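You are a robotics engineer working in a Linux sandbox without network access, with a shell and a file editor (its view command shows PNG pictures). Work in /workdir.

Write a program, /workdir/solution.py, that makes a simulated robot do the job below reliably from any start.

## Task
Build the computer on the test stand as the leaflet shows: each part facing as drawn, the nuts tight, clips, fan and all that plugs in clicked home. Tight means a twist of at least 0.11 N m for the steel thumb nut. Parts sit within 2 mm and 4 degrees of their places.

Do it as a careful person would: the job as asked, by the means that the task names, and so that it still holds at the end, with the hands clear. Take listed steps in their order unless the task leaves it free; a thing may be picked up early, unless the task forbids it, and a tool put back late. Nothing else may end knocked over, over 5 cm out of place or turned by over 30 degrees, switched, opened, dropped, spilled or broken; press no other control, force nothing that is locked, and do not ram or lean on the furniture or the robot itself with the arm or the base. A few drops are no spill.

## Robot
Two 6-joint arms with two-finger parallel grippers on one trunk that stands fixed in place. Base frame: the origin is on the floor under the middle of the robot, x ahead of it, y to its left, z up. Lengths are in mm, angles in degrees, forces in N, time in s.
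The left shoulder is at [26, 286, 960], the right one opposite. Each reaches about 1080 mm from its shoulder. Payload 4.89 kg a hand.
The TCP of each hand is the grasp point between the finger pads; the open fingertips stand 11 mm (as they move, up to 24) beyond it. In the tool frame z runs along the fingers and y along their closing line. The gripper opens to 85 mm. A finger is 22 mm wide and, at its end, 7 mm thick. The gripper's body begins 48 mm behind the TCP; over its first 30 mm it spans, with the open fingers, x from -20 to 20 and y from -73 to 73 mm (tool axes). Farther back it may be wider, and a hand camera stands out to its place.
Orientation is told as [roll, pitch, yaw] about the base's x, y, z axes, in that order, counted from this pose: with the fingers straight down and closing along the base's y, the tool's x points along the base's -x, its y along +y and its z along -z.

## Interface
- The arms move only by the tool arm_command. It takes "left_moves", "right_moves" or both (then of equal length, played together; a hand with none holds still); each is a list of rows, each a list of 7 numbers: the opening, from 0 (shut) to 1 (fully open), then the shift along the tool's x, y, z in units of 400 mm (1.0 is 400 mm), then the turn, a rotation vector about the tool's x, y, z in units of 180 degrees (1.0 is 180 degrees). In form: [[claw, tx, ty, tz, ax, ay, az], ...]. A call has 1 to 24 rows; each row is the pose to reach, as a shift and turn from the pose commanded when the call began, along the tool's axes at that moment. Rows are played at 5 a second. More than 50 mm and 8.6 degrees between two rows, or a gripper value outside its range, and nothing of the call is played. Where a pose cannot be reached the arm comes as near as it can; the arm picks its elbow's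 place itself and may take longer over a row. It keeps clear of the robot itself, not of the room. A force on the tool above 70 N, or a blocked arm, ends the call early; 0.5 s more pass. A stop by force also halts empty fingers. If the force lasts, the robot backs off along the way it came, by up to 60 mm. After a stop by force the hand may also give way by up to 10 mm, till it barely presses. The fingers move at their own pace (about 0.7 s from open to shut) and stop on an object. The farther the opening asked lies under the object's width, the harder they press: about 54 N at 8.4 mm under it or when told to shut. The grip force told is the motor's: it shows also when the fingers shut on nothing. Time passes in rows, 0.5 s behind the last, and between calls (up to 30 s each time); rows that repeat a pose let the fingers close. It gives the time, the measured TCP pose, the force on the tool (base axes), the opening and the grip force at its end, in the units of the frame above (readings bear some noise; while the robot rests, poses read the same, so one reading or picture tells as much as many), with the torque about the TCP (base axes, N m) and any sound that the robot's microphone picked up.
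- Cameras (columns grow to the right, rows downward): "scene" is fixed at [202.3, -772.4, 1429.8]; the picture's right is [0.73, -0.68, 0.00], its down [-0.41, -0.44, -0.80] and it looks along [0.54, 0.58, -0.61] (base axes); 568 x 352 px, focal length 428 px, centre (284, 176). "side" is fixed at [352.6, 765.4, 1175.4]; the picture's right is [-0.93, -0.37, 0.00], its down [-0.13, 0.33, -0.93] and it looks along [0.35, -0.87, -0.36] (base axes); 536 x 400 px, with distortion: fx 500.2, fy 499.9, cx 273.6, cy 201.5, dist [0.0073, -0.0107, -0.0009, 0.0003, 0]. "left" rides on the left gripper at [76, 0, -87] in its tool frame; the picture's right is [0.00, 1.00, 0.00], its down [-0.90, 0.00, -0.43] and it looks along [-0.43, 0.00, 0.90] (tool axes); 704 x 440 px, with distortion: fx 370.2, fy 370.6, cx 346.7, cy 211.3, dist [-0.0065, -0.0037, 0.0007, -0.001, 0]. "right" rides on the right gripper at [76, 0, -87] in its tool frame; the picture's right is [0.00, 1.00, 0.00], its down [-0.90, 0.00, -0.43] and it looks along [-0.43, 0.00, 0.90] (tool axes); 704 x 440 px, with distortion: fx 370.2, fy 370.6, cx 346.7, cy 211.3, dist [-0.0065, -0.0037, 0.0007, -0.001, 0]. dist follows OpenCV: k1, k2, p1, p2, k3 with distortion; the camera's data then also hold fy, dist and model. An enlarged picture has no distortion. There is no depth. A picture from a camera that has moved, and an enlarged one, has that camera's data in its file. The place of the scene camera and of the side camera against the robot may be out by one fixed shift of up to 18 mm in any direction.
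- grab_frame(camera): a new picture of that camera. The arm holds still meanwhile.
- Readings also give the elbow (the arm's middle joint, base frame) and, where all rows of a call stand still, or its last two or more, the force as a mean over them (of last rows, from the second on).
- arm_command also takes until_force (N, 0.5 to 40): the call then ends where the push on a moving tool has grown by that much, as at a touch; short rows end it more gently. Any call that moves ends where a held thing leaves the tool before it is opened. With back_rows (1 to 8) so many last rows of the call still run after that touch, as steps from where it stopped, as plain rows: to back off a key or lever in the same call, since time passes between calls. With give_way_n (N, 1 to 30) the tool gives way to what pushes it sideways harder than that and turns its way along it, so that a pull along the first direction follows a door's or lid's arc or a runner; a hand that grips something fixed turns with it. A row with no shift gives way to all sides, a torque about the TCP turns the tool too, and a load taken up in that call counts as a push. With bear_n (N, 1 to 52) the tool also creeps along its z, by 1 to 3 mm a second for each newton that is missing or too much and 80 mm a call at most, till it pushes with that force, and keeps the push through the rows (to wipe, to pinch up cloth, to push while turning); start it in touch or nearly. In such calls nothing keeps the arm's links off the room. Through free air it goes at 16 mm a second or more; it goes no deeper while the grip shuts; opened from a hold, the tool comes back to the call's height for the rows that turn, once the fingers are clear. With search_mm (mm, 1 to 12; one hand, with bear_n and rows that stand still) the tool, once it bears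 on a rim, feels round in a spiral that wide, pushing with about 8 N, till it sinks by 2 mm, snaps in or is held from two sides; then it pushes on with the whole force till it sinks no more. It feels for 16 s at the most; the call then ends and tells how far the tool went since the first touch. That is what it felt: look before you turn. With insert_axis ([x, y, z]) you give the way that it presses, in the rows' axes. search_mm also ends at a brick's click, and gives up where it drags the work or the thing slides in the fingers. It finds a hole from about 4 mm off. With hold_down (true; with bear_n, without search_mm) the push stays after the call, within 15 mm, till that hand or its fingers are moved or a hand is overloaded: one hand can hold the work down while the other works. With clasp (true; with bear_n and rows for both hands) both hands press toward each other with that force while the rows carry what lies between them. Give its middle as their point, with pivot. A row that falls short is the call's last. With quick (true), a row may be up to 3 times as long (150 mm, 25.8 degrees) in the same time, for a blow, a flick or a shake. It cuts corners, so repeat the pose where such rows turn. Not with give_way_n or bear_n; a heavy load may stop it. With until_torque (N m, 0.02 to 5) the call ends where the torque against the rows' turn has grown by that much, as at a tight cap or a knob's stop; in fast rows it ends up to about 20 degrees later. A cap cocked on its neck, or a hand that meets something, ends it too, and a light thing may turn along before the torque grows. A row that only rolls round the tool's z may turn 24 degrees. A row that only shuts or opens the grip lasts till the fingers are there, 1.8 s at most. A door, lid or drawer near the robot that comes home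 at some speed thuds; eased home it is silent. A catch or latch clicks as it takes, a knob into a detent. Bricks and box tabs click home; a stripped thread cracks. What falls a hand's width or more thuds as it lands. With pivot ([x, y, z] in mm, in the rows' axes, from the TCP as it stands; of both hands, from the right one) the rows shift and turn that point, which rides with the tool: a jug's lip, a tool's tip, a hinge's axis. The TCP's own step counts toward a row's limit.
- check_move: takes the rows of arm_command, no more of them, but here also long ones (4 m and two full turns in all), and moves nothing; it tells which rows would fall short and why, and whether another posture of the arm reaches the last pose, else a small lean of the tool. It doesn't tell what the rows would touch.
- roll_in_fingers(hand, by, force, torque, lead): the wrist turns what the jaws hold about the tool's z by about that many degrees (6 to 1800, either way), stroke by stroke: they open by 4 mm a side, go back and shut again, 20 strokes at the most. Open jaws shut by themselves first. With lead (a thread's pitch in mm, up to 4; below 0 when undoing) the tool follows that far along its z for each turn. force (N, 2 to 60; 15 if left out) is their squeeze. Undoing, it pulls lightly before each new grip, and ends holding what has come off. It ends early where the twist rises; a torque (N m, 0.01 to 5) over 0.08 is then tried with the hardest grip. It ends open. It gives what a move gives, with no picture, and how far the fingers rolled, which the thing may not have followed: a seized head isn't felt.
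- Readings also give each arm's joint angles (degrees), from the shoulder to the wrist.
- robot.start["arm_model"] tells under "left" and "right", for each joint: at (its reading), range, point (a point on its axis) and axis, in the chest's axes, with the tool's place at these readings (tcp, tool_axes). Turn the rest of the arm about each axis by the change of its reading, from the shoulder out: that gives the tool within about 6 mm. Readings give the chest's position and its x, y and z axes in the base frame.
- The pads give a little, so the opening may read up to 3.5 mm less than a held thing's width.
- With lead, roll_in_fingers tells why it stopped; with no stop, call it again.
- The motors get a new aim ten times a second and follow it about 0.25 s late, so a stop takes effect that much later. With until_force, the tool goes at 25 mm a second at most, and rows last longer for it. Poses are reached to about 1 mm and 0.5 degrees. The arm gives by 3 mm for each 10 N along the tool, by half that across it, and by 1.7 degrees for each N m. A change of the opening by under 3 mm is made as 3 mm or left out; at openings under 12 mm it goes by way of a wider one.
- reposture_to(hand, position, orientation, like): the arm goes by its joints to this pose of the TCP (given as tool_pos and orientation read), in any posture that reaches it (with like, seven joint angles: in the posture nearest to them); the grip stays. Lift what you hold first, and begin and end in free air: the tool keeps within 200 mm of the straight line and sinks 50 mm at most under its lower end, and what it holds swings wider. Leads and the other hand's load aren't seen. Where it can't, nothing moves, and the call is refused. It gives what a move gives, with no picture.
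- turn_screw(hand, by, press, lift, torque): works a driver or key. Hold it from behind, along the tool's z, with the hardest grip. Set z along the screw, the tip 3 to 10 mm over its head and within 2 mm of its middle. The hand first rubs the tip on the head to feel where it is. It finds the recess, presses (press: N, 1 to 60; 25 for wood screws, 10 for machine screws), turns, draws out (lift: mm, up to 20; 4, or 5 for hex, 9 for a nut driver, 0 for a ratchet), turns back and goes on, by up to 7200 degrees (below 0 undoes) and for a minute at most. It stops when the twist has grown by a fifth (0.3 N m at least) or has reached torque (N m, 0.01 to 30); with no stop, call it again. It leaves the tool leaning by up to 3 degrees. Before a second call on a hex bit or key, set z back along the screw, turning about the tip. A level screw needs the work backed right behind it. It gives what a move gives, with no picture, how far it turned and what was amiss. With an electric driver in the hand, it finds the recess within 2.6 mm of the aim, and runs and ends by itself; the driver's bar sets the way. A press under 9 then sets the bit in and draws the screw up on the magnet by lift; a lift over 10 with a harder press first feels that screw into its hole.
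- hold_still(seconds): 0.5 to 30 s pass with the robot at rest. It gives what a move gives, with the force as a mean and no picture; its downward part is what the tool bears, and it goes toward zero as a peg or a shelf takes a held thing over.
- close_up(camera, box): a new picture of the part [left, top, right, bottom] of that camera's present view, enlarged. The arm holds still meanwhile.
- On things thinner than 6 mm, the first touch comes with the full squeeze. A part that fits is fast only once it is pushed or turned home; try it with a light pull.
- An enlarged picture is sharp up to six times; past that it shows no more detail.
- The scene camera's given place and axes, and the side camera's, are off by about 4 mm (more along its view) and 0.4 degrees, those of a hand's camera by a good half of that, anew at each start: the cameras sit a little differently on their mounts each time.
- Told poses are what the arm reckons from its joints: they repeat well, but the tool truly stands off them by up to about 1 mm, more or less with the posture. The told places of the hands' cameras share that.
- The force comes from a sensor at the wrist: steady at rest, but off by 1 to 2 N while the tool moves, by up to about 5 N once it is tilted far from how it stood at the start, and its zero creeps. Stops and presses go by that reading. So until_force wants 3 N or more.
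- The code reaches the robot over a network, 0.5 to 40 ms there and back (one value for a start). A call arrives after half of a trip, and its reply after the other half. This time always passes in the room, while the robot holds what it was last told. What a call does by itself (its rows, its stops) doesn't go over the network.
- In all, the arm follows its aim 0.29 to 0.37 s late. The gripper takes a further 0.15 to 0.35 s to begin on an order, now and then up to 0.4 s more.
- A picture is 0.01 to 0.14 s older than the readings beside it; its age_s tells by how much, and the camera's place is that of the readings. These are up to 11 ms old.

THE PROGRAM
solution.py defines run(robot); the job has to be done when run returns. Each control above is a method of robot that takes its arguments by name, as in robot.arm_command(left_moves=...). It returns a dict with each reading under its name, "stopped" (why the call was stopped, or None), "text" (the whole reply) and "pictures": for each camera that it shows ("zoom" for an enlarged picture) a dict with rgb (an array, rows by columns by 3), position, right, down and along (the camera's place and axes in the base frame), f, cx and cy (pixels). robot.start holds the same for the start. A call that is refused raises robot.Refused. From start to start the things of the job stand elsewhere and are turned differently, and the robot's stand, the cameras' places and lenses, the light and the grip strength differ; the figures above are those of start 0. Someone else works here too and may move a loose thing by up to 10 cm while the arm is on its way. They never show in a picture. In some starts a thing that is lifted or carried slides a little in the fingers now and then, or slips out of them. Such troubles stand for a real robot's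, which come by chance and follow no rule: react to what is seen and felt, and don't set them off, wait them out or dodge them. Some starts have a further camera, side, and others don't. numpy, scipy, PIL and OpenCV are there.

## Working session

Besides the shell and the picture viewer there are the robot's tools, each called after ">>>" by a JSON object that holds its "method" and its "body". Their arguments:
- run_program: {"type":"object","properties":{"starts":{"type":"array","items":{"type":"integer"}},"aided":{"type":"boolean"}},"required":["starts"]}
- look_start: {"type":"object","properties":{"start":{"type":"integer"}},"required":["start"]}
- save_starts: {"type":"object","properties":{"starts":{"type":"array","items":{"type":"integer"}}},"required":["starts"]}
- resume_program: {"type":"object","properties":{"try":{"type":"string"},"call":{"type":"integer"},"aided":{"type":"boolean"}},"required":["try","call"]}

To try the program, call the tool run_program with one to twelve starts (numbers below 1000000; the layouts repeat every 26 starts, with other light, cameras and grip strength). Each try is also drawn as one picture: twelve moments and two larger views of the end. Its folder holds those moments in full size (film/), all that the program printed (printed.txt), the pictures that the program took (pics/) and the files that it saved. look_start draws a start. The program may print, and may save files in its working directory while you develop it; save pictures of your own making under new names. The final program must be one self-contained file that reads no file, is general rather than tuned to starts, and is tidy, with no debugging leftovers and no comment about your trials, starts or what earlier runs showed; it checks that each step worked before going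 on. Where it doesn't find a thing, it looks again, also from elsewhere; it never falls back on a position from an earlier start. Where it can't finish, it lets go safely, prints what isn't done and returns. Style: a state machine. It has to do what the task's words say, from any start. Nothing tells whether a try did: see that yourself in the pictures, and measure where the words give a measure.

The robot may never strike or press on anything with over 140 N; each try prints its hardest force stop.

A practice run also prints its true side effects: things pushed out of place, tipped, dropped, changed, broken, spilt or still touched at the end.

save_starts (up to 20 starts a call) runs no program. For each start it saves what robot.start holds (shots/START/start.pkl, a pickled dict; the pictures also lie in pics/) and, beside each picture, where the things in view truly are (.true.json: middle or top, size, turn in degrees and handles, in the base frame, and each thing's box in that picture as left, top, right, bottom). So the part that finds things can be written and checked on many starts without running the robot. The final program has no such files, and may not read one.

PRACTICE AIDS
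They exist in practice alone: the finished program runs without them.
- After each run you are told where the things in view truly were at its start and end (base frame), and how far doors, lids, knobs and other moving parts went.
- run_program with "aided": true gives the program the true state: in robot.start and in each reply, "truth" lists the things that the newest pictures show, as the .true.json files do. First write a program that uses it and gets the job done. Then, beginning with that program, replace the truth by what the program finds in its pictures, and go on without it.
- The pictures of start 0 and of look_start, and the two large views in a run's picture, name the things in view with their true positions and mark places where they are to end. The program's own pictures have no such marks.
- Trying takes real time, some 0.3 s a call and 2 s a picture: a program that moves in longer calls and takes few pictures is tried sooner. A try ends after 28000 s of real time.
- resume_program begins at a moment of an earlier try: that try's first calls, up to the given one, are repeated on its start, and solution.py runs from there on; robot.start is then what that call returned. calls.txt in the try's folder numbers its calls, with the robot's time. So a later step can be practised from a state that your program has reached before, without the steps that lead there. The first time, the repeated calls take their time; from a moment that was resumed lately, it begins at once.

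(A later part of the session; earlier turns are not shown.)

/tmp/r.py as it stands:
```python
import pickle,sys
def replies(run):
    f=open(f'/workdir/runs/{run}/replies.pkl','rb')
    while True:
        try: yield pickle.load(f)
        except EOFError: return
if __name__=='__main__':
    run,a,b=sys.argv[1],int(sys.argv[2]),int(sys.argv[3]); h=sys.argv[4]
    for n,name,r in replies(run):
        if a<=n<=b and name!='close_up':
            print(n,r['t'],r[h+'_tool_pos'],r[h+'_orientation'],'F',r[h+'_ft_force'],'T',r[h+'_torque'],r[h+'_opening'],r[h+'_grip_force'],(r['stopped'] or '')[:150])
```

```bash
cd /workdir; grep -h "relocate memory" runs/040_start{37,39,40}/log.txt | cut -c1-170; echo; tools/lg 040_start40 395 700 170 | grep -v "register\|grips True" | head -90
```

```text
[768]   relocate memory module True 0.80 [353.3 -20.3   7.6][-0.1 -0.8  2.4] moved [-0.8  0.2  0.8] err [ 0.4 -0.9 -0.3] tilt 0
[810]   relocate memory module True 0.96 [391.  -18.6   7.3][-0.2 -0.7  2.5] moved [-0.4  0.9  1.4] err [ 0.1 -0.6 -0.6] tilt 0
[899]   relocate memory module True 0.91 [73.8 12.3 21.2][ 0.1 -5.4  0.1] moved [0.3 0.6 0.1] err [-0.1 -1.2  0.2] tilt 5
[1001]   relocate memory module True 0.94 [74.1 12.2 20.1][ 0.  -4.9  0.1] moved [ 0.2  0.2 -1. ] err [-0.2 -0.6 -0.8] tilt 5
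[723]   relocate memory module True 0.88 [333.8  26.    7.7][-0.2 -0.7 -0. ] moved [0.2 0.4 0.7] err [ 0.1 -0.4 -0.5] tilt 0
[770]   relocate memory module True 0.96 [371.6  26.1   7.6][-0.1 -0.6 -0. ] moved [0.1 0.6 0.3] err [ 0.2 -0.2 -0.6] tilt 0
[910]   relocate memory module True 0.81 [73.  12.5 21.1][-0.1  4.6  0.2] moved [ 0.6 -1.3  0.1] err [-0.  -0.  -0.1] tilt 5
[1168]   relocate memory module True 0.69 [334.   25.4   7.5][ 0.1 -0.3 -0. ] moved [0.2 0.8 0.3] err [ 0.6  0.  -0.1] tilt 0
[1207]   relocate memory module True 0.84 [372.   25.5   7.2][ 0.1 -0.1 -0. ] moved [-0.4  0.7  0.4] err [ 0.6 -0.  -0.4] tilt 0
[1299]   relocate memory module True 0.85 [72.9 12.1 20.3][ 0.1  4.2 -0. ] moved [ 0.  -1.1 -0.8] err [ 0.2  0.9 -0.4] tilt 4

[433] STOP stopped in row 7 (left hand): the held thing left the tool; the commanded pose is now the measured one
[433]   stroke 50 {'until_torque': 0.12} True short 0 op 22.0
[435]   stroke 1 {'until_torque': 0.3} True short 12 op 14.8
[437]   stroke 1 {'until_torque': 0.3} False short 1 op 14.8
[439]   stroke 1 {'until_torque': 0.12} True short 1 op 15.5
[441]   stroke 1 {'until_torque': 0.3} False short 1 op 15.1
[443]   stroke 1 {'until_torque': 0.12} True short 0 op 15.5
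[445]   stroke 1 {'until_torque': 0.3} False short 2 op 0.0
[447] STOP stopped in row 7 (left hand): the held thing left the tool; the commanded pose is now the measured one
[447]   stroke 1 {'until_torque': 0.12} True short 1 op 13.3
[449]   stroke 1 {'until_torque': 0.3} True short 39 op 15.8
[451]   stroke 1 {'until_torque': 0.3} False short 1 op 14.8
[473]   stroke 11 {'until_torque': 0.12} True short 1 op 15.5
[475]   stroke 1 {'until_torque': 0.3} False short 1 op 15.1
[565] >> tighten: the nut does not get tight
[567] CHECK thumb nut step 2 t=1524 cpu=70 
[575]   seat error [ 0.6 -0.2  1.1]
[575] TIGHTEN thumb nut step 2 t=1544 cpu=71 
[575]   strokes left 20.7 40 tilt 23
[575]   strokes right 26.2 30 tilt 19
[582]   feel {'until_force': 6} False [ 0.1 -0.3 -0. ] F [-1.7  1.9  0.1]
[636] STOP stopped in row 7 (left hand): the held thing left the tool; the commanded pose is now the measured one
[636]   stroke 71 {'until_torque': 0.12} True short 1 op 13.0
[638] STOP stopped in row 15 (left hand): the held thing left the tool; the commanded pose is now the measured one
[638]   stroke 1 {'until_torque': 0.3} True short 2 op 0.0
[640]   stroke 1 {'until_torque': 0.3} False short 2 op 0.0
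[690] STOP stopped in row 7 (left hand): the held thing left the tool; the commanded pose is now the measured one
[690]   stroke 25 {'until_torque': 0.12} True short 0 op 15.1
[692]   stroke 1 {'until_torque': 0.3} False short 2 op 0.0
```

```bash
cd /workdir; tools/lg 040_start43 470 640 150 | grep -v "register" | head -40; echo; tools/lg 040_start44 380 470 150 | grep -v register | head -50
```

```text
[575] >> tighten: the nut does not get tight
[577] CHECK thumb nut step 2 t=1478 cpu=51 
[585]   seat error [ 0.7 -0.2  1. ]
[585] TIGHTEN thumb nut step 2 t=1498 cpu=52 
[585]   strokes left 20.5 30 tilt 19
[585]   strokes right 26.1 30 tilt 19
[592]   feel {'until_force': 6} False [ 0.5 -0.3 -0.5] F [ 2.6 -0.2  0.3]

[381] CHECK thumb nut step 2 t=968 cpu=50 
[382]   seat error [ 0.6 -0.3  1.3]
[382] >> thumb nut fitted
[382] CHOOSE  step 3 t=968 cpu=50 
[382] LOCATE thumb nut step 3 t=968 cpu=50 
[388]   relocate thumb nut True 0.78 [  56.2 -227.3   -0.7][  -1.    -0.5 -178.7] moved [ 0.3  1.  -1.4] err [1.2 1.1 0.3] tilt 0
[388]   way_to_seat r11/t1/w16 in part [-0.   0.  27.1][180.   0.   0.] 0.8s
[388] PICK thumb nut step 3 t=983 cpu=52 
[390]   pregrasp [ 0.4 -0.3  0.8] open 30.0
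[392]   feel {'until_force': 6} False [ 0.1 -0.2 -0. ] F [ 0.2 -0.7  0.5]
[393]   grips True 14.8 16.0
[394]   grips True 14.8 16.0
[394] INSERT thumb nut step 3 t=996 cpu=52 r3/t0/w16 in part [-0.   0.  27.1][180.   0.   0.]
[401]   held 2 0.81 change in tool [-0.5  0.3  2.2] [-0.8 -0.2 -0.1]
[403]   feel {'until_force': 4.0} True [-0.2 -0.2  5.3] F [ 0.  -0.3  1.9]
[404]      at [ 0.1 -0.1  1.3] [ 0.1 -0.2 -0.1] F [ 0.  -0.2 10.5] 
[405]      at [ 0.2 -0.1  1.3] [ 0.   0.1 -0.1] F [-1.4  0.  14.5] 
[406]      at [ 0.2 -0.1  1.3] [ 0.   0.1 -0.1] F [-0.3  0.2 10.7] 
[409] TIGHTEN thumb nut step 3 t=1028 cpu=52 
[409]   strokes left 9.9 90 tilt 21
[409]   strokes right 5.4 270 tilt 0
[413]   feel {'until_force': 6} False [-0.  -0.2  0.1] F [-0.4 -0.8  0.5]
[414]   grips False 17.7 15.0
[416] >> tighten: the nut is not on its stud
[418] CHECK thumb nut step 3 t=1046 cpu=53 
[423]   seat error [inf inf inf]
[423] >> check: the thumb nut is not in its seat
[423] CHOOSE thumb nut step 3 t=1056 cpu=54 
[423] LOCATE thumb nut step 3 t=1056 cpu=54 
[427]   relocate thumb nut True 0.50 [108.4 -78.1  26.7][  59.8  -88.4 -155.9] moved [ 9.9 -5.9  1.4] err [ 1.5  1.2 -0.3] tilt 90
[427]   way_to_turn r16/t19/w16 in part [21.1  0.  10. ][-180.   70.    0.] 2.3s
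[427] PICK thumb nut step 3 t=1064 cpu=57 
[429]   pregrasp [-0.2 -0.2  1.1] open 30.0
[431]   feel {'until_force': 6} False [-0.3  0.1 -0.3] F [-0.6 -1.   0.8]
[432]   grips True 14.8 16.0
[433]   grips True 14.8 16.0
[433] PUT_DOWN thumb nut step 3 t=1080 cpu=58 r17/t32/w16 in part [21.1  0.  10. ][-180.   70.    0.]
[435]   feel {'until_force': 4.0} True [0.  0.3 7.4] F [ 0.7 -0.4  0.3]
[438] CHOOSE thumb nut step 3 t=1092 cpu=58 
[438] LOCATE thumb nut step 3 t=1092 cpu=58 
[442]   relocate thumb nut True 0.94 [  54.  -230.2   -0.5][  -1.1    0.4 -119.1] moved [-4.   3.3 -5.6] err [1.4 0.3 0.4] tilt 0
[442]   way_to_seat r11/t1/w16 in part [-0.   0.  27.1][180.   0.   0.] 0.9s
[442] PICK thumb nut step 3 t=1098 cpu=60 
[444]   pregrasp [ 0.  -0.3  0.5] open 30.0
[446]   feel {'until_force': 6} False [-0.1 -0.1 -0.3] F [ 0.6 -0.8  0.7]
[447]   grips True 15.9 16.0
[448]   grips True 15.9 16.0
[448] INSERT thumb nut step 3 t=1112 cpu=60 r3/t0/w16 in part [-0.   0.  27.1][180.   0.   0.]
[455]   held 2 0.80 change in tool [0.1 0.  0.1] [ 0.5 -0.8  0.3]
[457]   feel {'until_force': 4.0} True [-0.4  0.1  7.2] F [-0.4 -0.4  1.7]
```

```bash
cd /workdir; tools/lg 040_start40 690 720 170 | head -20; echo; tools/lg 040_start43 592 720 150 | head -12; echo; grep -h "  strokes" runs/040_start*/log.txt | awk '{printf "%s %s %s %s | ", $3,$4,$5,$7} NR%2==0{print ""}' | sort | uniq -c | sort -k4 -n | tail -42; grep -n "def strokes" -A32 src/m_plan.py
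```

```text
[690] STOP stopped in row 7 (left hand): the held thing left the tool; the commanded pose is now the measured one
[690]   stroke 25 {'until_torque': 0.12} True short 0 op 15.1
[692]   stroke 1 {'until_torque': 0.3} False short 2 op 0.0

[592]   feel {'until_force': 6} False [ 0.5 -0.3 -0.5] F [ 2.6 -0.2  0.3]
[662]   stroke 101 {'until_torque': 0.12} True short 17 op 16.1
[664]   stroke 1 {'until_torque': 0.3} True short 24 op 15.6
[666]   stroke 1 {'until_torque': 0.3} True short 24 op 15.1
[668] CHECK thumb nut step 2 t=1727 cpu=53 
[669]   register [-0.3 -0.1  0.6] [-0.1  0.2 -0.2]
[669]   seat error [0.2 0.8 0.7]
[669] >> thumb nut fitted
[669] CHOOSE  step 3 t=1727 cpu=53 
[669] LOCATE thumb nut step 3 t=1727 cpu=53 
[673]   relocate thumb nut True 0.91 [-159.6 -226.1   -0.2][ -0.3  -0.5 107.9] moved [0.4 0.1 0.5] err [ 0.1  0.9 -0.4] tilt 0
[673]   way_to_seat r11/t1/w16 in part [-0.   0.  27.1][180.   0.   0.] 0.8s

      1 left inf 10 0 | right 8.6 90 0 | 
      4 left inf 10 0 | right 8.4 90 0 | 
      4 left inf 10 0 | right 8.5 90 0 | 
      2 left 20.5 30 19 | right 26.1 30 19 | 
      1 left 20.7 40 23 | right 26.2 30 23 | 
      4 left 20.7 40 23 | right 26.2 30 19 | 
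      5 left 20.7 40 23 | right 26.3 30 19 | 
      2 left 9.8 90 19 | right 5.4 270 0 | 
      9 left 9.9 90 21 | right 5.4 270 0 | 
     10 left 5.4 270 0 | right 5.4 270 0 | 
378:    def strokes(self, arm, nut):
379-        """The best arc over which a hand can turn a nut on its stud: (cost, tool at the arc's start, degrees)."""
380-        arcs = []
381-        for choices in (([0], [0], [2]), (range(-33, 34, 2), range(-9, 10, 3), (2, 3, 4))):
382-            site = self._leaning_site(arm, nut, nut.pose[:3, 3], NUT_WIDTH, *choices, 72)
383-            for stroke in (10, 15, 20, 30, 40, 60, 90, 135, 180, 270):
384-                worst = np.max([np.roll(site.costs, k, 1) for k in range(stroke // 5 + 1)], 0) + site.grasps.costs[:, None]
385-                arcs.append((worst.min() + 300 / stroke, site.tools.reshape(-1, 4, 4)[worst.argmin()], stroke))
386-            if min(arc[0] for arc in arcs) < 12:
387-                break
388-        return min(arcs, key=lambda arc: arc[0])
```

```bash
cd /workdir; python /tmp/r.py 040_start40 425 452 left | cut -c1-200; sed -n 20,80p src/d_models.py
```

```text
425 1037.4 [950.4, -17.2, 789.4] [0.0, -23.3, -45.4] F [-0.9, 4.5, -0.7] T [-0.27, -0.22, -0.05] 15.1 16.8 
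426 1041.4 [950.9, -15.6, 789.8] [-0.1, -23.3, -5.0] F [-0.5, 3.8, 0.4] T [-0.13, -0.24, -0.07] 15.1 18.0 
427 1043.5 [950.5, -17.3, 789.6] [0.3, -23.2, -45.2] F [-1.4, 4.7, -0.2] T [-0.21, -0.3, -0.02] 15.1 17.2 
428 1047.3 [951.0, -15.5, 789.4] [-0.1, -23.2, -5.0] F [-1.4, 3.7, 0.2] T [-0.1, -0.36, -0.05] 15.1 18.5 
429 1049.3 [950.5, -17.1, 789.5] [0.2, -23.3, -45.2] F [-1.2, 4.3, -0.1] T [-0.22, -0.22, 0.02] 15.1 17.5 
430 1053.4 [950.6, -15.5, 789.6] [0.1, -23.3, -5.1] F [-1.7, 4.1, 0.4] T [-0.15, -0.26, -0.05] 15.5 15.1 
431 1056.1 [952.3, -19.0, 790.8] [0.0, -23.8, -45.0] F [5.2, -1.7, -0.8] T [-0.47, -0.33, 0.01] 14.4 17.0 
432 1060.9 [950.9, -15.8, 789.0] [0.1, -23.3, -5.2] F [-1.2, 4.3, 0.5] T [-0.18, -0.25, -0.09] 14.8 18.1 
433 1064.2 [950.7, -17.4, 789.5] [-0.1, -23.3, -45.2] F [-1.0, 2.5, -0.2] T [-0.35, -0.17, -0.07] 22.0 0.0 stopped in row 7 (left hand): the held thing left the tool; the commanded pose is now the mea
434 1068.5 [950.0, -15.7, 790.3] [0.0, -23.0, -4.9] F [-1.5, 1.2, 0.5] T [-0.27, -0.36, -0.1] 14.8 64.5 
435 1073.1 [950.0, -16.3, 790.3] [0.1, -23.1, -33.2] F [-1.0, 2.4, -0.1] T [-0.32, -0.21, -0.23] 14.8 65.1 stopped in row 12 (left hand): the torque grew by the amount asked; the commanded pose is now
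436 1076.5 [950.1, -15.7, 790.0] [0.2, -23.1, -4.7] F [-0.9, 0.3, 0.3] T [-0.02, -0.41, -0.03] 15.8 64.7 
437 1080.2 [951.6, -17.3, 790.5] [0.0, -23.3, -34.3] F [3.6, -0.6, -0.1] T [-0.42, -0.33, 0.13] 14.8 64.6 
438 1084.2 [949.9, -15.7, 790.5] [0.1, -22.9, -4.7] F [-1.6, 1.1, 0.2] T [-0.26, -0.25, -0.09] 15.8 24.2 
439 1087.1 [950.4, -17.1, 790.7] [0.3, -23.3, -44.8] F [-1.3, 1.6, 0.0] T [-0.24, -0.32, 0.01] 15.5 20.8 stopped in row 7 (left hand): the torque grew by the amount asked; the commanded pose is now th
440 1091.4 [950.4, -15.6, 790.3] [0.0, -22.9, -4.9] F [-0.6, 1.9, 0.5] T [-0.12, -0.23, -0.06] 15.8 64.3 
441 1096.2 [951.7, -17.9, 790.0] [0.1, -23.3, -44.2] F [3.5, -1.0, -0.7] T [-0.29, -0.41, 0.22] 15.1 64.3 
442 1100.7 [950.6, -15.7, 789.9] [-0.2, -23.1, -4.8] F [-1.3, 1.6, -0.2] T [-0.27, -0.2, -0.12] 15.8 18.8 
443 1103.4 [950.4, -17.1, 790.2] [-0.1, -23.2, -44.7] F [-1.6, 1.4, 0.0] T [-0.29, -0.28, -0.01] 15.5 21.1 stopped in row 7 (left hand): the torque grew by the amount asked; the commanded pose is now 
444 1107.5 [950.5, -15.4, 789.6] [-0.1, -23.2, -4.5] F [-3.3, -0.6, 0.5] T [-0.15, -0.33, -0.06] 15.5 64.5 
445 1112.0 [955.7, -19.3, 794.7] [0.5, -24.7, -45.0] F [18.7, -11.1, 3.8] T [-0.64, -0.73, 0.03] 0.0 55.1 
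446 1117.3 [951.4, -15.4, 790.1] [-0.3, -23.2, -4.4] F [1.2, -1.8, 0.3] T [-0.3, -0.29, -0.07] 15.5 16.4 
447 1120.0 [952.4, -19.5, 792.2] [0.1, -24.2, -44.8] F [1.2, -0.7, 0.6] T [-0.37, -0.23, -0.12] 13.3 15.3 stopped in row 7 (left hand): the held thing left the tool; the commanded pose is now the meas
448 1124.2 [950.3, -15.6, 789.8] [-0.1, -22.6, -4.9] F [-1.5, -1.4, 0.3] T [-0.3, -0.31, -0.07] 15.8 64.6 
449 1125.3 [950.7, -15.7, 789.8] [0.1, -22.8, -5.6] F [-0.4, 0.8, 0.2] T [-0.31, -0.3, -0.21] 15.8 64.4 stopped in row 3 (left hand): the torque grew by the amount asked; the commanded pose is now the
450 1128.1 [950.6, -15.7, 789.9] [0.2, -22.8, -5.1] F [-3.0, 1.7, -0.2] T [-0.38, -0.29, -0.12] 15.5 64.4 
451 1131.8 [951.9, -17.8, 789.7] [0.0, -23.6, -34.7] F [7.7, -1.7, -0.2] T [-0.5, -0.42, 0.05] 14.8 64.2 
452 1135.7 [950.2, -15.5, 790.0] [-0.1, -22.9, -4.7] F [-1.8, 1.6, 0.1] T [-0.24, -0.26, -0.08] 15.8 18.8 
WOOD = (175, 140, 95)
WOOD_SHADE = (95, 68, 45)
BOARD_BLUE = (68, 88, 114)
CLIP_BLUE = (61, 105, 175)
SLOT_RED = (185, 68, 63)
SLOT_GREEN = (72, 144, 86)
SLOT_PURPLE = (117, 80, 160)
CARD_RED = (135, 65, 62)
CARD_GREEN = (55, 100, 65)
CARD_PURPLE = (95, 68, 128)
CARD_GOLD = (140, 115, 48)
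MEMORY_GREEN = (48, 122, 78)
CHIP_GREEN = (52, 80, 64)
PAD_GREY = (110, 110, 112)
FINGER_GREY = (55, 55, 57)

BOARD_THICKNESS = 2.4
BOARD_HOLES = list(itertools.product((-103.0, 103.0), (-83.0, 83.0)))
PROCESSOR_AT = (-22, 48)
STUDS_AT = [(-68, 48), (24, 48)]
STICK_AT = (-40, -2)
MEMORY_AT = [(52, 12), (73, 12)]
POWER_AT = (100, 5)
NETWORK_AT = (-50, -31)
GRAPHICS_AT = (-25, -56)
DIAGNOSTIC_AT = (-40, -84)
CELL_AT = (28, -83)
BEEPER_AT = (70, -78)


def square(size):
    return about(0, size)


def slab(centre, size, zs, colour):
    return box(about(centre[0], size[0]), about(centre[1], size[1]), zs, colour)


def decal(level):
    return level - 0.03, level + 0.03


def board_shape():
    solids = [box(square(226), square(186), (-BOARD_THICKNESS, 0), BOARD_BLUE),
              box((-113, -89), (-5, 60.1), (0, 27.2), ALUMINIUM),
              slab(PROCESSOR_AT, (45, 45), (0, 3), BLACK),
              extrude("z", decal(0), [(-58, 14), (-44.6, 14), (-58, 27.4)], YELLOW),
              slab(STICK_AT, (76, 18), (0, 1), BLACK),
              box((-86, -82.8), about(STICK_AT[1], 22.2), (0, 6.3), ORANGE),
              slab((25, -13), (22, 22), (0, 3), BLACK),
              cylinder("z", (0, 6.6), BEEPER_AT, 13.2, WHITE),
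              cylinder("z", decal(6.6), BEEPER_AT, 5.6, (90, 90, 90))]
    for hole in BOARD_HOLES:
        solids += [cylinder("z", decal(0), hole, 12.1, WHITE), cylinder("z", decal(0.03), hole, 5.1, HOLE)]
    for centre in STUDS_AT:
        solids += [cylinder("z", (0, 12.1), centre, 10.1, BRASS, sides=6),
                   cylinder("z", (12.1, 26.4), centre, 5.1, STEEL),
                   cylinder("z", (26.4, 27.9), centre, 5.1, STEEL, 2.5)]
    solids += socket(PROCESSOR_AT, (38.3, 38.3), (45.2, 45.2), (3, 6.5), (1.2, 1.4), WHITE, (10.4, 10.4))
    solids += socket(STICK_AT, (81, 23), (86, 28), (0, 5.4), (1, 1.1), BLACK, (7.4, 7.4))
    solids += socket(POWER_AT, (7.8, 50.8), (13.7, 56.7), (0, 6.5), (1.0, 1.0), WHITE)
```

```bash
cd /workdir; grep -h -A0 "  stroke [0-9]* {'until_torque': 0.12}" runs/040_start{34,36,37,39,41,44,45,46}/log.txt | awk '{print $3}' | sort -n | uniq -c | tr '\n' ';'; echo; tools/lg 040_start45 480 880 210 | grep -v "register" | cut -c1-210 | head -120
```

```text
     42 ;      4 1;      1 3;      1 7;      9 8;      7 9;      1 15;      1 17;      1 18;      1 22;      1 23;      5 24;      3 25;      1 28;      1 30;      1 31;      1 32;      1 40;      1 49;      1 50;      1 51;
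[480] CHECK thumb nut step 3 t=1207 cpu=53 
[481]   seat error [0.5 0.7 1.3]
[481] >> thumb nut fitted
[481] CHOOSE  step 4 t=1207 cpu=53 
[481] LOCATE thumb nut step 4 t=1207 cpu=53 
[486]   relocate thumb nut True 0.91 [-417.9 -213.8    0.6][ 0.2  0.  87. ] moved [0.1 0.5 0.7] err [-0.2 -0.2  0.8] tilt 0
[486]   way_to_seat r12/t10/w16 in part [-1.4  0.  27.3][180.  10. 180.] 0.8s
[486] PICK thumb nut step 4 t=1220 cpu=54 
[490]   pregrasp [ 0.4  0.2 -0.6] open 30.0
[493]   feel {'until_force': 6} False [-0.3  0.8  0.5] F [-0.4 -0.8  0.7]
[494]   grips True 16.1 16.0
[495]   grips True 16.1 16.0
[495] INSERT thumb nut step 4 t=1245 cpu=54 r3/t10/w16 in part [-1.4  0.  27.3][180.  10. 180.]
[496] STOP stopped in row 18 (right hand): the held thing left the tool; the commanded pose is now the measured one
[496] >> insert: the right arm was stopped: stopped in row 18 (right hand): the held thing left the tool; the commanded pose is now the measured one
[497] SEARCH  step 4 t=1251 cpu=54 
[502]   discovered [('thumb nut', 0.48, [116, 98, 3])] missing []
[502] CHOOSE  step 4 t=1261 cpu=55 
[502] LOCATE thumb nut step 4 t=1261 cpu=55 
[506]   relocate thumb nut False 0.48 [114.9  98.6  -2.1][ 8.3 -7.2 86.7] moved [0. 0. 0.] err [  41.1 -129.8  -28. ] tilt 90
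[506] SEARCH  step 4 t=1269 cpu=57 
[511]   discovered [('thumb nut', 0.24, [112, 97, 12])] missing []
[511] CHOOSE  step 4 t=1280 cpu=58 
[515]   relocate thumb nut False 0.24 [111.6  97.2   7.1][ 4.  -1.2 92.8] moved [0. 0. 0.] err [  40.3 -126.2  -18.7] tilt 90
[515] SEARCH  step 4 t=1288 cpu=59 
[520]   discovered [] missing ['thumb nut']
[520] CHOOSE  step 4 t=1299 cpu=60 
[520] SEARCH  step 4 t=1299 cpu=60 
[558]   discovered [('thumb nut', 0.3, [117, -98, 3])] missing []
[558] CHOOSE  step 4 t=1360 cpu=65 
[562]   relocate thumb nut False 0.30 [116.5 -97.9  -1.6][ 8.  -1.9 87.1] moved [0. 0. 0.] err [-15.8 -14.3 -21.4] tilt 0
[562] SEARCH  step 4 t=1371 cpu=66 
[566]   discovered [('thumb nut', 0.46, [47, -194, 22])] missing []
[566] CHOOSE  step 4 t=1379 cpu=67 
[566] LOCATE thumb nut step 4 t=1379 cpu=67 
[570]   relocate thumb nut False 0.46 [  46.2 -194.4   17.1][ 9.5 -0.3 88.1] moved [0. 0. 0.] err [-112.2   55.9   -2.8] tilt 0
[570] SEARCH  step 4 t=1386 cpu=68 
[574]   discovered [('thumb nut', 0.26, [35, -203, 11])] missing []
[574] CHOOSE  step 4 t=1394 cpu=70 
[578]   relocate thumb nut False 0.26 [  35.3 -202.     5.8][ -7.5 -12.1  89.1] moved [0. 0. 0.] err [-120.8   68.2  -14.2] tilt 0
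[578] SEARCH  step 4 t=1402 cpu=71 
[582]   discovered [] missing ['thumb nut']
[582] CHOOSE  step 4 t=1410 cpu=73 
[582] SEARCH  step 4 t=1410 cpu=73 
[621]   discovered [('thumb nut', 0.31, [-119, 92, 12])] missing []
[621] CHOOSE  step 4 t=1473 cpu=77 
[625]   relocate thumb nut False 0.31 [-119.5   93.4    7.2][ 10. -17.  84.] moved [0. 0. 0.] err [  8.2  15.6 -12.9] tilt 0
[625] SEARCH  step 4 t=1482 cpu=78 
[629]   discovered [('thumb nut', 0.22, [-113, 100, 14])] missing []
[629] CHOOSE  step 4 t=1489 cpu=79 
[634]   relocate thumb nut True 0.28 [-111.4   92.8   13.2][-175.3   79.7  -78.6] moved [-2.4 -0.9 -2. ] err [ 14.1   8.8 -12.5] tilt 0
[634] CHOOSE thumb nut step 4 t=1499 cpu=81 
[634] LOCATE thumb nut step 4 t=1499 cpu=81 
[640]   relocate thumb nut True 0.28 [-111.4   92.6   13.2][168.4  77.6 -93.9] moved [-0.3  0.1 -0.2] err [ 13.8   8.9 -12.7] tilt 0
[640]   way_to_seat NONE 0.7s
[640]   way_to_nudge NONE 5.1s
[640]   way_aside NONE 6.0s
[640] >> locate: no hand gets at the thumb nut
[640] CHOOSE  step 4 t=1514 cpu=91 
[640] LOCATE thumb nut step 4 t=1514 cpu=91 
[646]   relocate thumb nut True 0.28 [-106.5   93.8    5.7][ 136.3   74.9 -127.8] moved [ 1.2 -5.  -7.4] err [ 15.    3.9 -20.1] tilt 0
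[646]   way_to_seat NONE 0.6s
[646]   way_to_nudge NONE 6.6s
[646]   way_aside NONE 7.0s
[646] >> locate: no hand gets at the thumb nut
[646] CHOOSE  step 4 t=1538 cpu=102 
[646] LOCATE thumb nut step 4 t=1538 cpu=102 
[650]   relocate thumb nut True 0.28 [-112.4   92.4   11.2][ 153.2   71.8 -108.6] moved [-1.5  6.1  5. ] err [ 13.5   9.9 -15. ] tilt 0
[650]   way_to_seat NONE 0.7s
[650]   way_to_nudge NONE 8.3s
[650]   way_aside NONE 8.9s
[650] >> locate: no hand gets at the thumb nut
[650] CHOOSE  step 4 t=1556 cpu=114 
[650] LOCATE thumb nut step 4 t=1556 cpu=114 
[656]   relocate thumb nut True 0.28 [-105.3   93.     8.3][178.3  75.5 -80.9] moved [ 0.6 -7.  -2.7] err [ 14.1   3.  -17.7] tilt 0
[656]   way_to_seat NONE 0.8s
[656]   way_to_nudge NONE 6.7s
[656]   way_aside NONE 7.2s
[656] >> locate: no hand gets at the thumb nut
[656] CHOOSE  step 4 t=1583 cpu=125 
[656] LOCATE thumb nut step 4 t=1583 cpu=125 
[662]   relocate thumb nut False 0.28 [-105.3   93.     8.3][178.3  75.5 -80.9] moved [0. 0. 0.] err [ 14.1   3.  -17.7] tilt 0
[662] SEARCH  step 4 t=1609 cpu=127 
[666]   discovered [('thumb nut', 0.27, [1, 97, 6])] missing []
[666] CHOOSE  step 4 t=1615 cpu=128 
[671]   relocate thumb nut False 0.27 [ 0.9 98.2  1. ][ -0.7 -18.1  89.8] moved [0. 0. 0.] err [ 39.9 -15.1 -25.1] tilt 90
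[671] SEARCH  step 4 t=1630 cpu=130 
[676]   discovered [('thumb nut', 0.25, [116, 97, 15])] missing []
[676] CHOOSE  step 4 t=1640 cpu=131 
[680]   relocate thumb nut False 0.25 [121.4  97.7  15.2][-71.1 -89.1  74.5] moved [0. 0. 0.] err [  40.6 -130.7  -15.6] tilt 90
[680] SEARCH  step 4 t=1648 cpu=132 
[685]   discovered [('thumb nut', 0.6, [102, 27, 11])] missing []
[685] CHOOSE  step 4 t=1659 cpu=133 
[685] LOCATE thumb nut step 4 t=1659 cpu=133 
[689]   relocate thumb nut False 0.60 [102.5  27.4   6. ][ 0.  0. 90.] moved [0. 0. 0.] err [109.6   0.3 -13.8] tilt 0
[689] SEARCH  step 4 t=1668 cpu=135 
[693]   discovered [('thumb nut', 0.36, [-26, 95, 9])] missing []
[693] CHOOSE  step 4 t=1676 cpu=136 
[698]   relocate thumb nut False 0.36 [-26.1  94.    4.6][ 7.   6.8 91.9] moved [0. 0. 0.] err [ 37.9  11.3 -21.3] tilt 90
[698] SEARCH  step 4 t=1686 cpu=137 
[703]   discovered [] missing ['thumb nut']
[703] CHOOSE  step 4 t=1698 cpu=138 
[703] SEARCH  step 4 t=1698 cpu=138 
[742]   discovered [('thumb nut', 0.26, [-123, 94, 11])] missing []
[742] CHOOSE  step 4 t=1759 cpu=143 
[749]   relocate thumb nut False 0.26 [-121.6   95.6    6.5][-12.8 -14.7  94.8] moved [0. 0. 0.] err [ 10.6  19.3 -13.6] tilt 0
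[749] SEARCH  step 4 t=1781 cpu=144 
[753]   discovered [('thumb nut', 0.28, [-114, 93, 12])] missing []
[753] CHOOSE  step 4 t=1787 cpu=145 
[760]   relocate thumb nut True 0.28 [-116.    90.     5.4][ 34.7   8.6 112.9] moved [-1.5 -0.4 -2.4] err [  8.   10.4 -15.3] tilt 0
[760] CHOOSE thumb nut step 4 t=1808 cpu=147 
[760] LOCATE thumb nut step 4 t=1808 cpu=147 
[765]   relocate thumb nut True 0.28 [-113.7   87.4   12.2][ 21.8  29.2 114.5] moved [-1.5 -0.6  6.8] err [ 6.6  9.7 -8.5] tilt 0
[765]   way_to_seat NONE 1.0s
[765]   way_to_nudge NONE 40.7s
[765]   way_aside NONE 43.8s
[765] >> locate: no hand gets at the thumb nut
[765] CHOOSE  step 4 t=1819 cpu=194 
[765] LOCATE thumb nut step 4 t=1819 cpu=194 
[770]   relocate thumb nut True 0.28 [-108.6   94.1    9.1][-29.2 -11.1 125.4] moved [ 1.8 -2.9 -2.9] err [  8.3   6.8 -11.4] tilt 0
```

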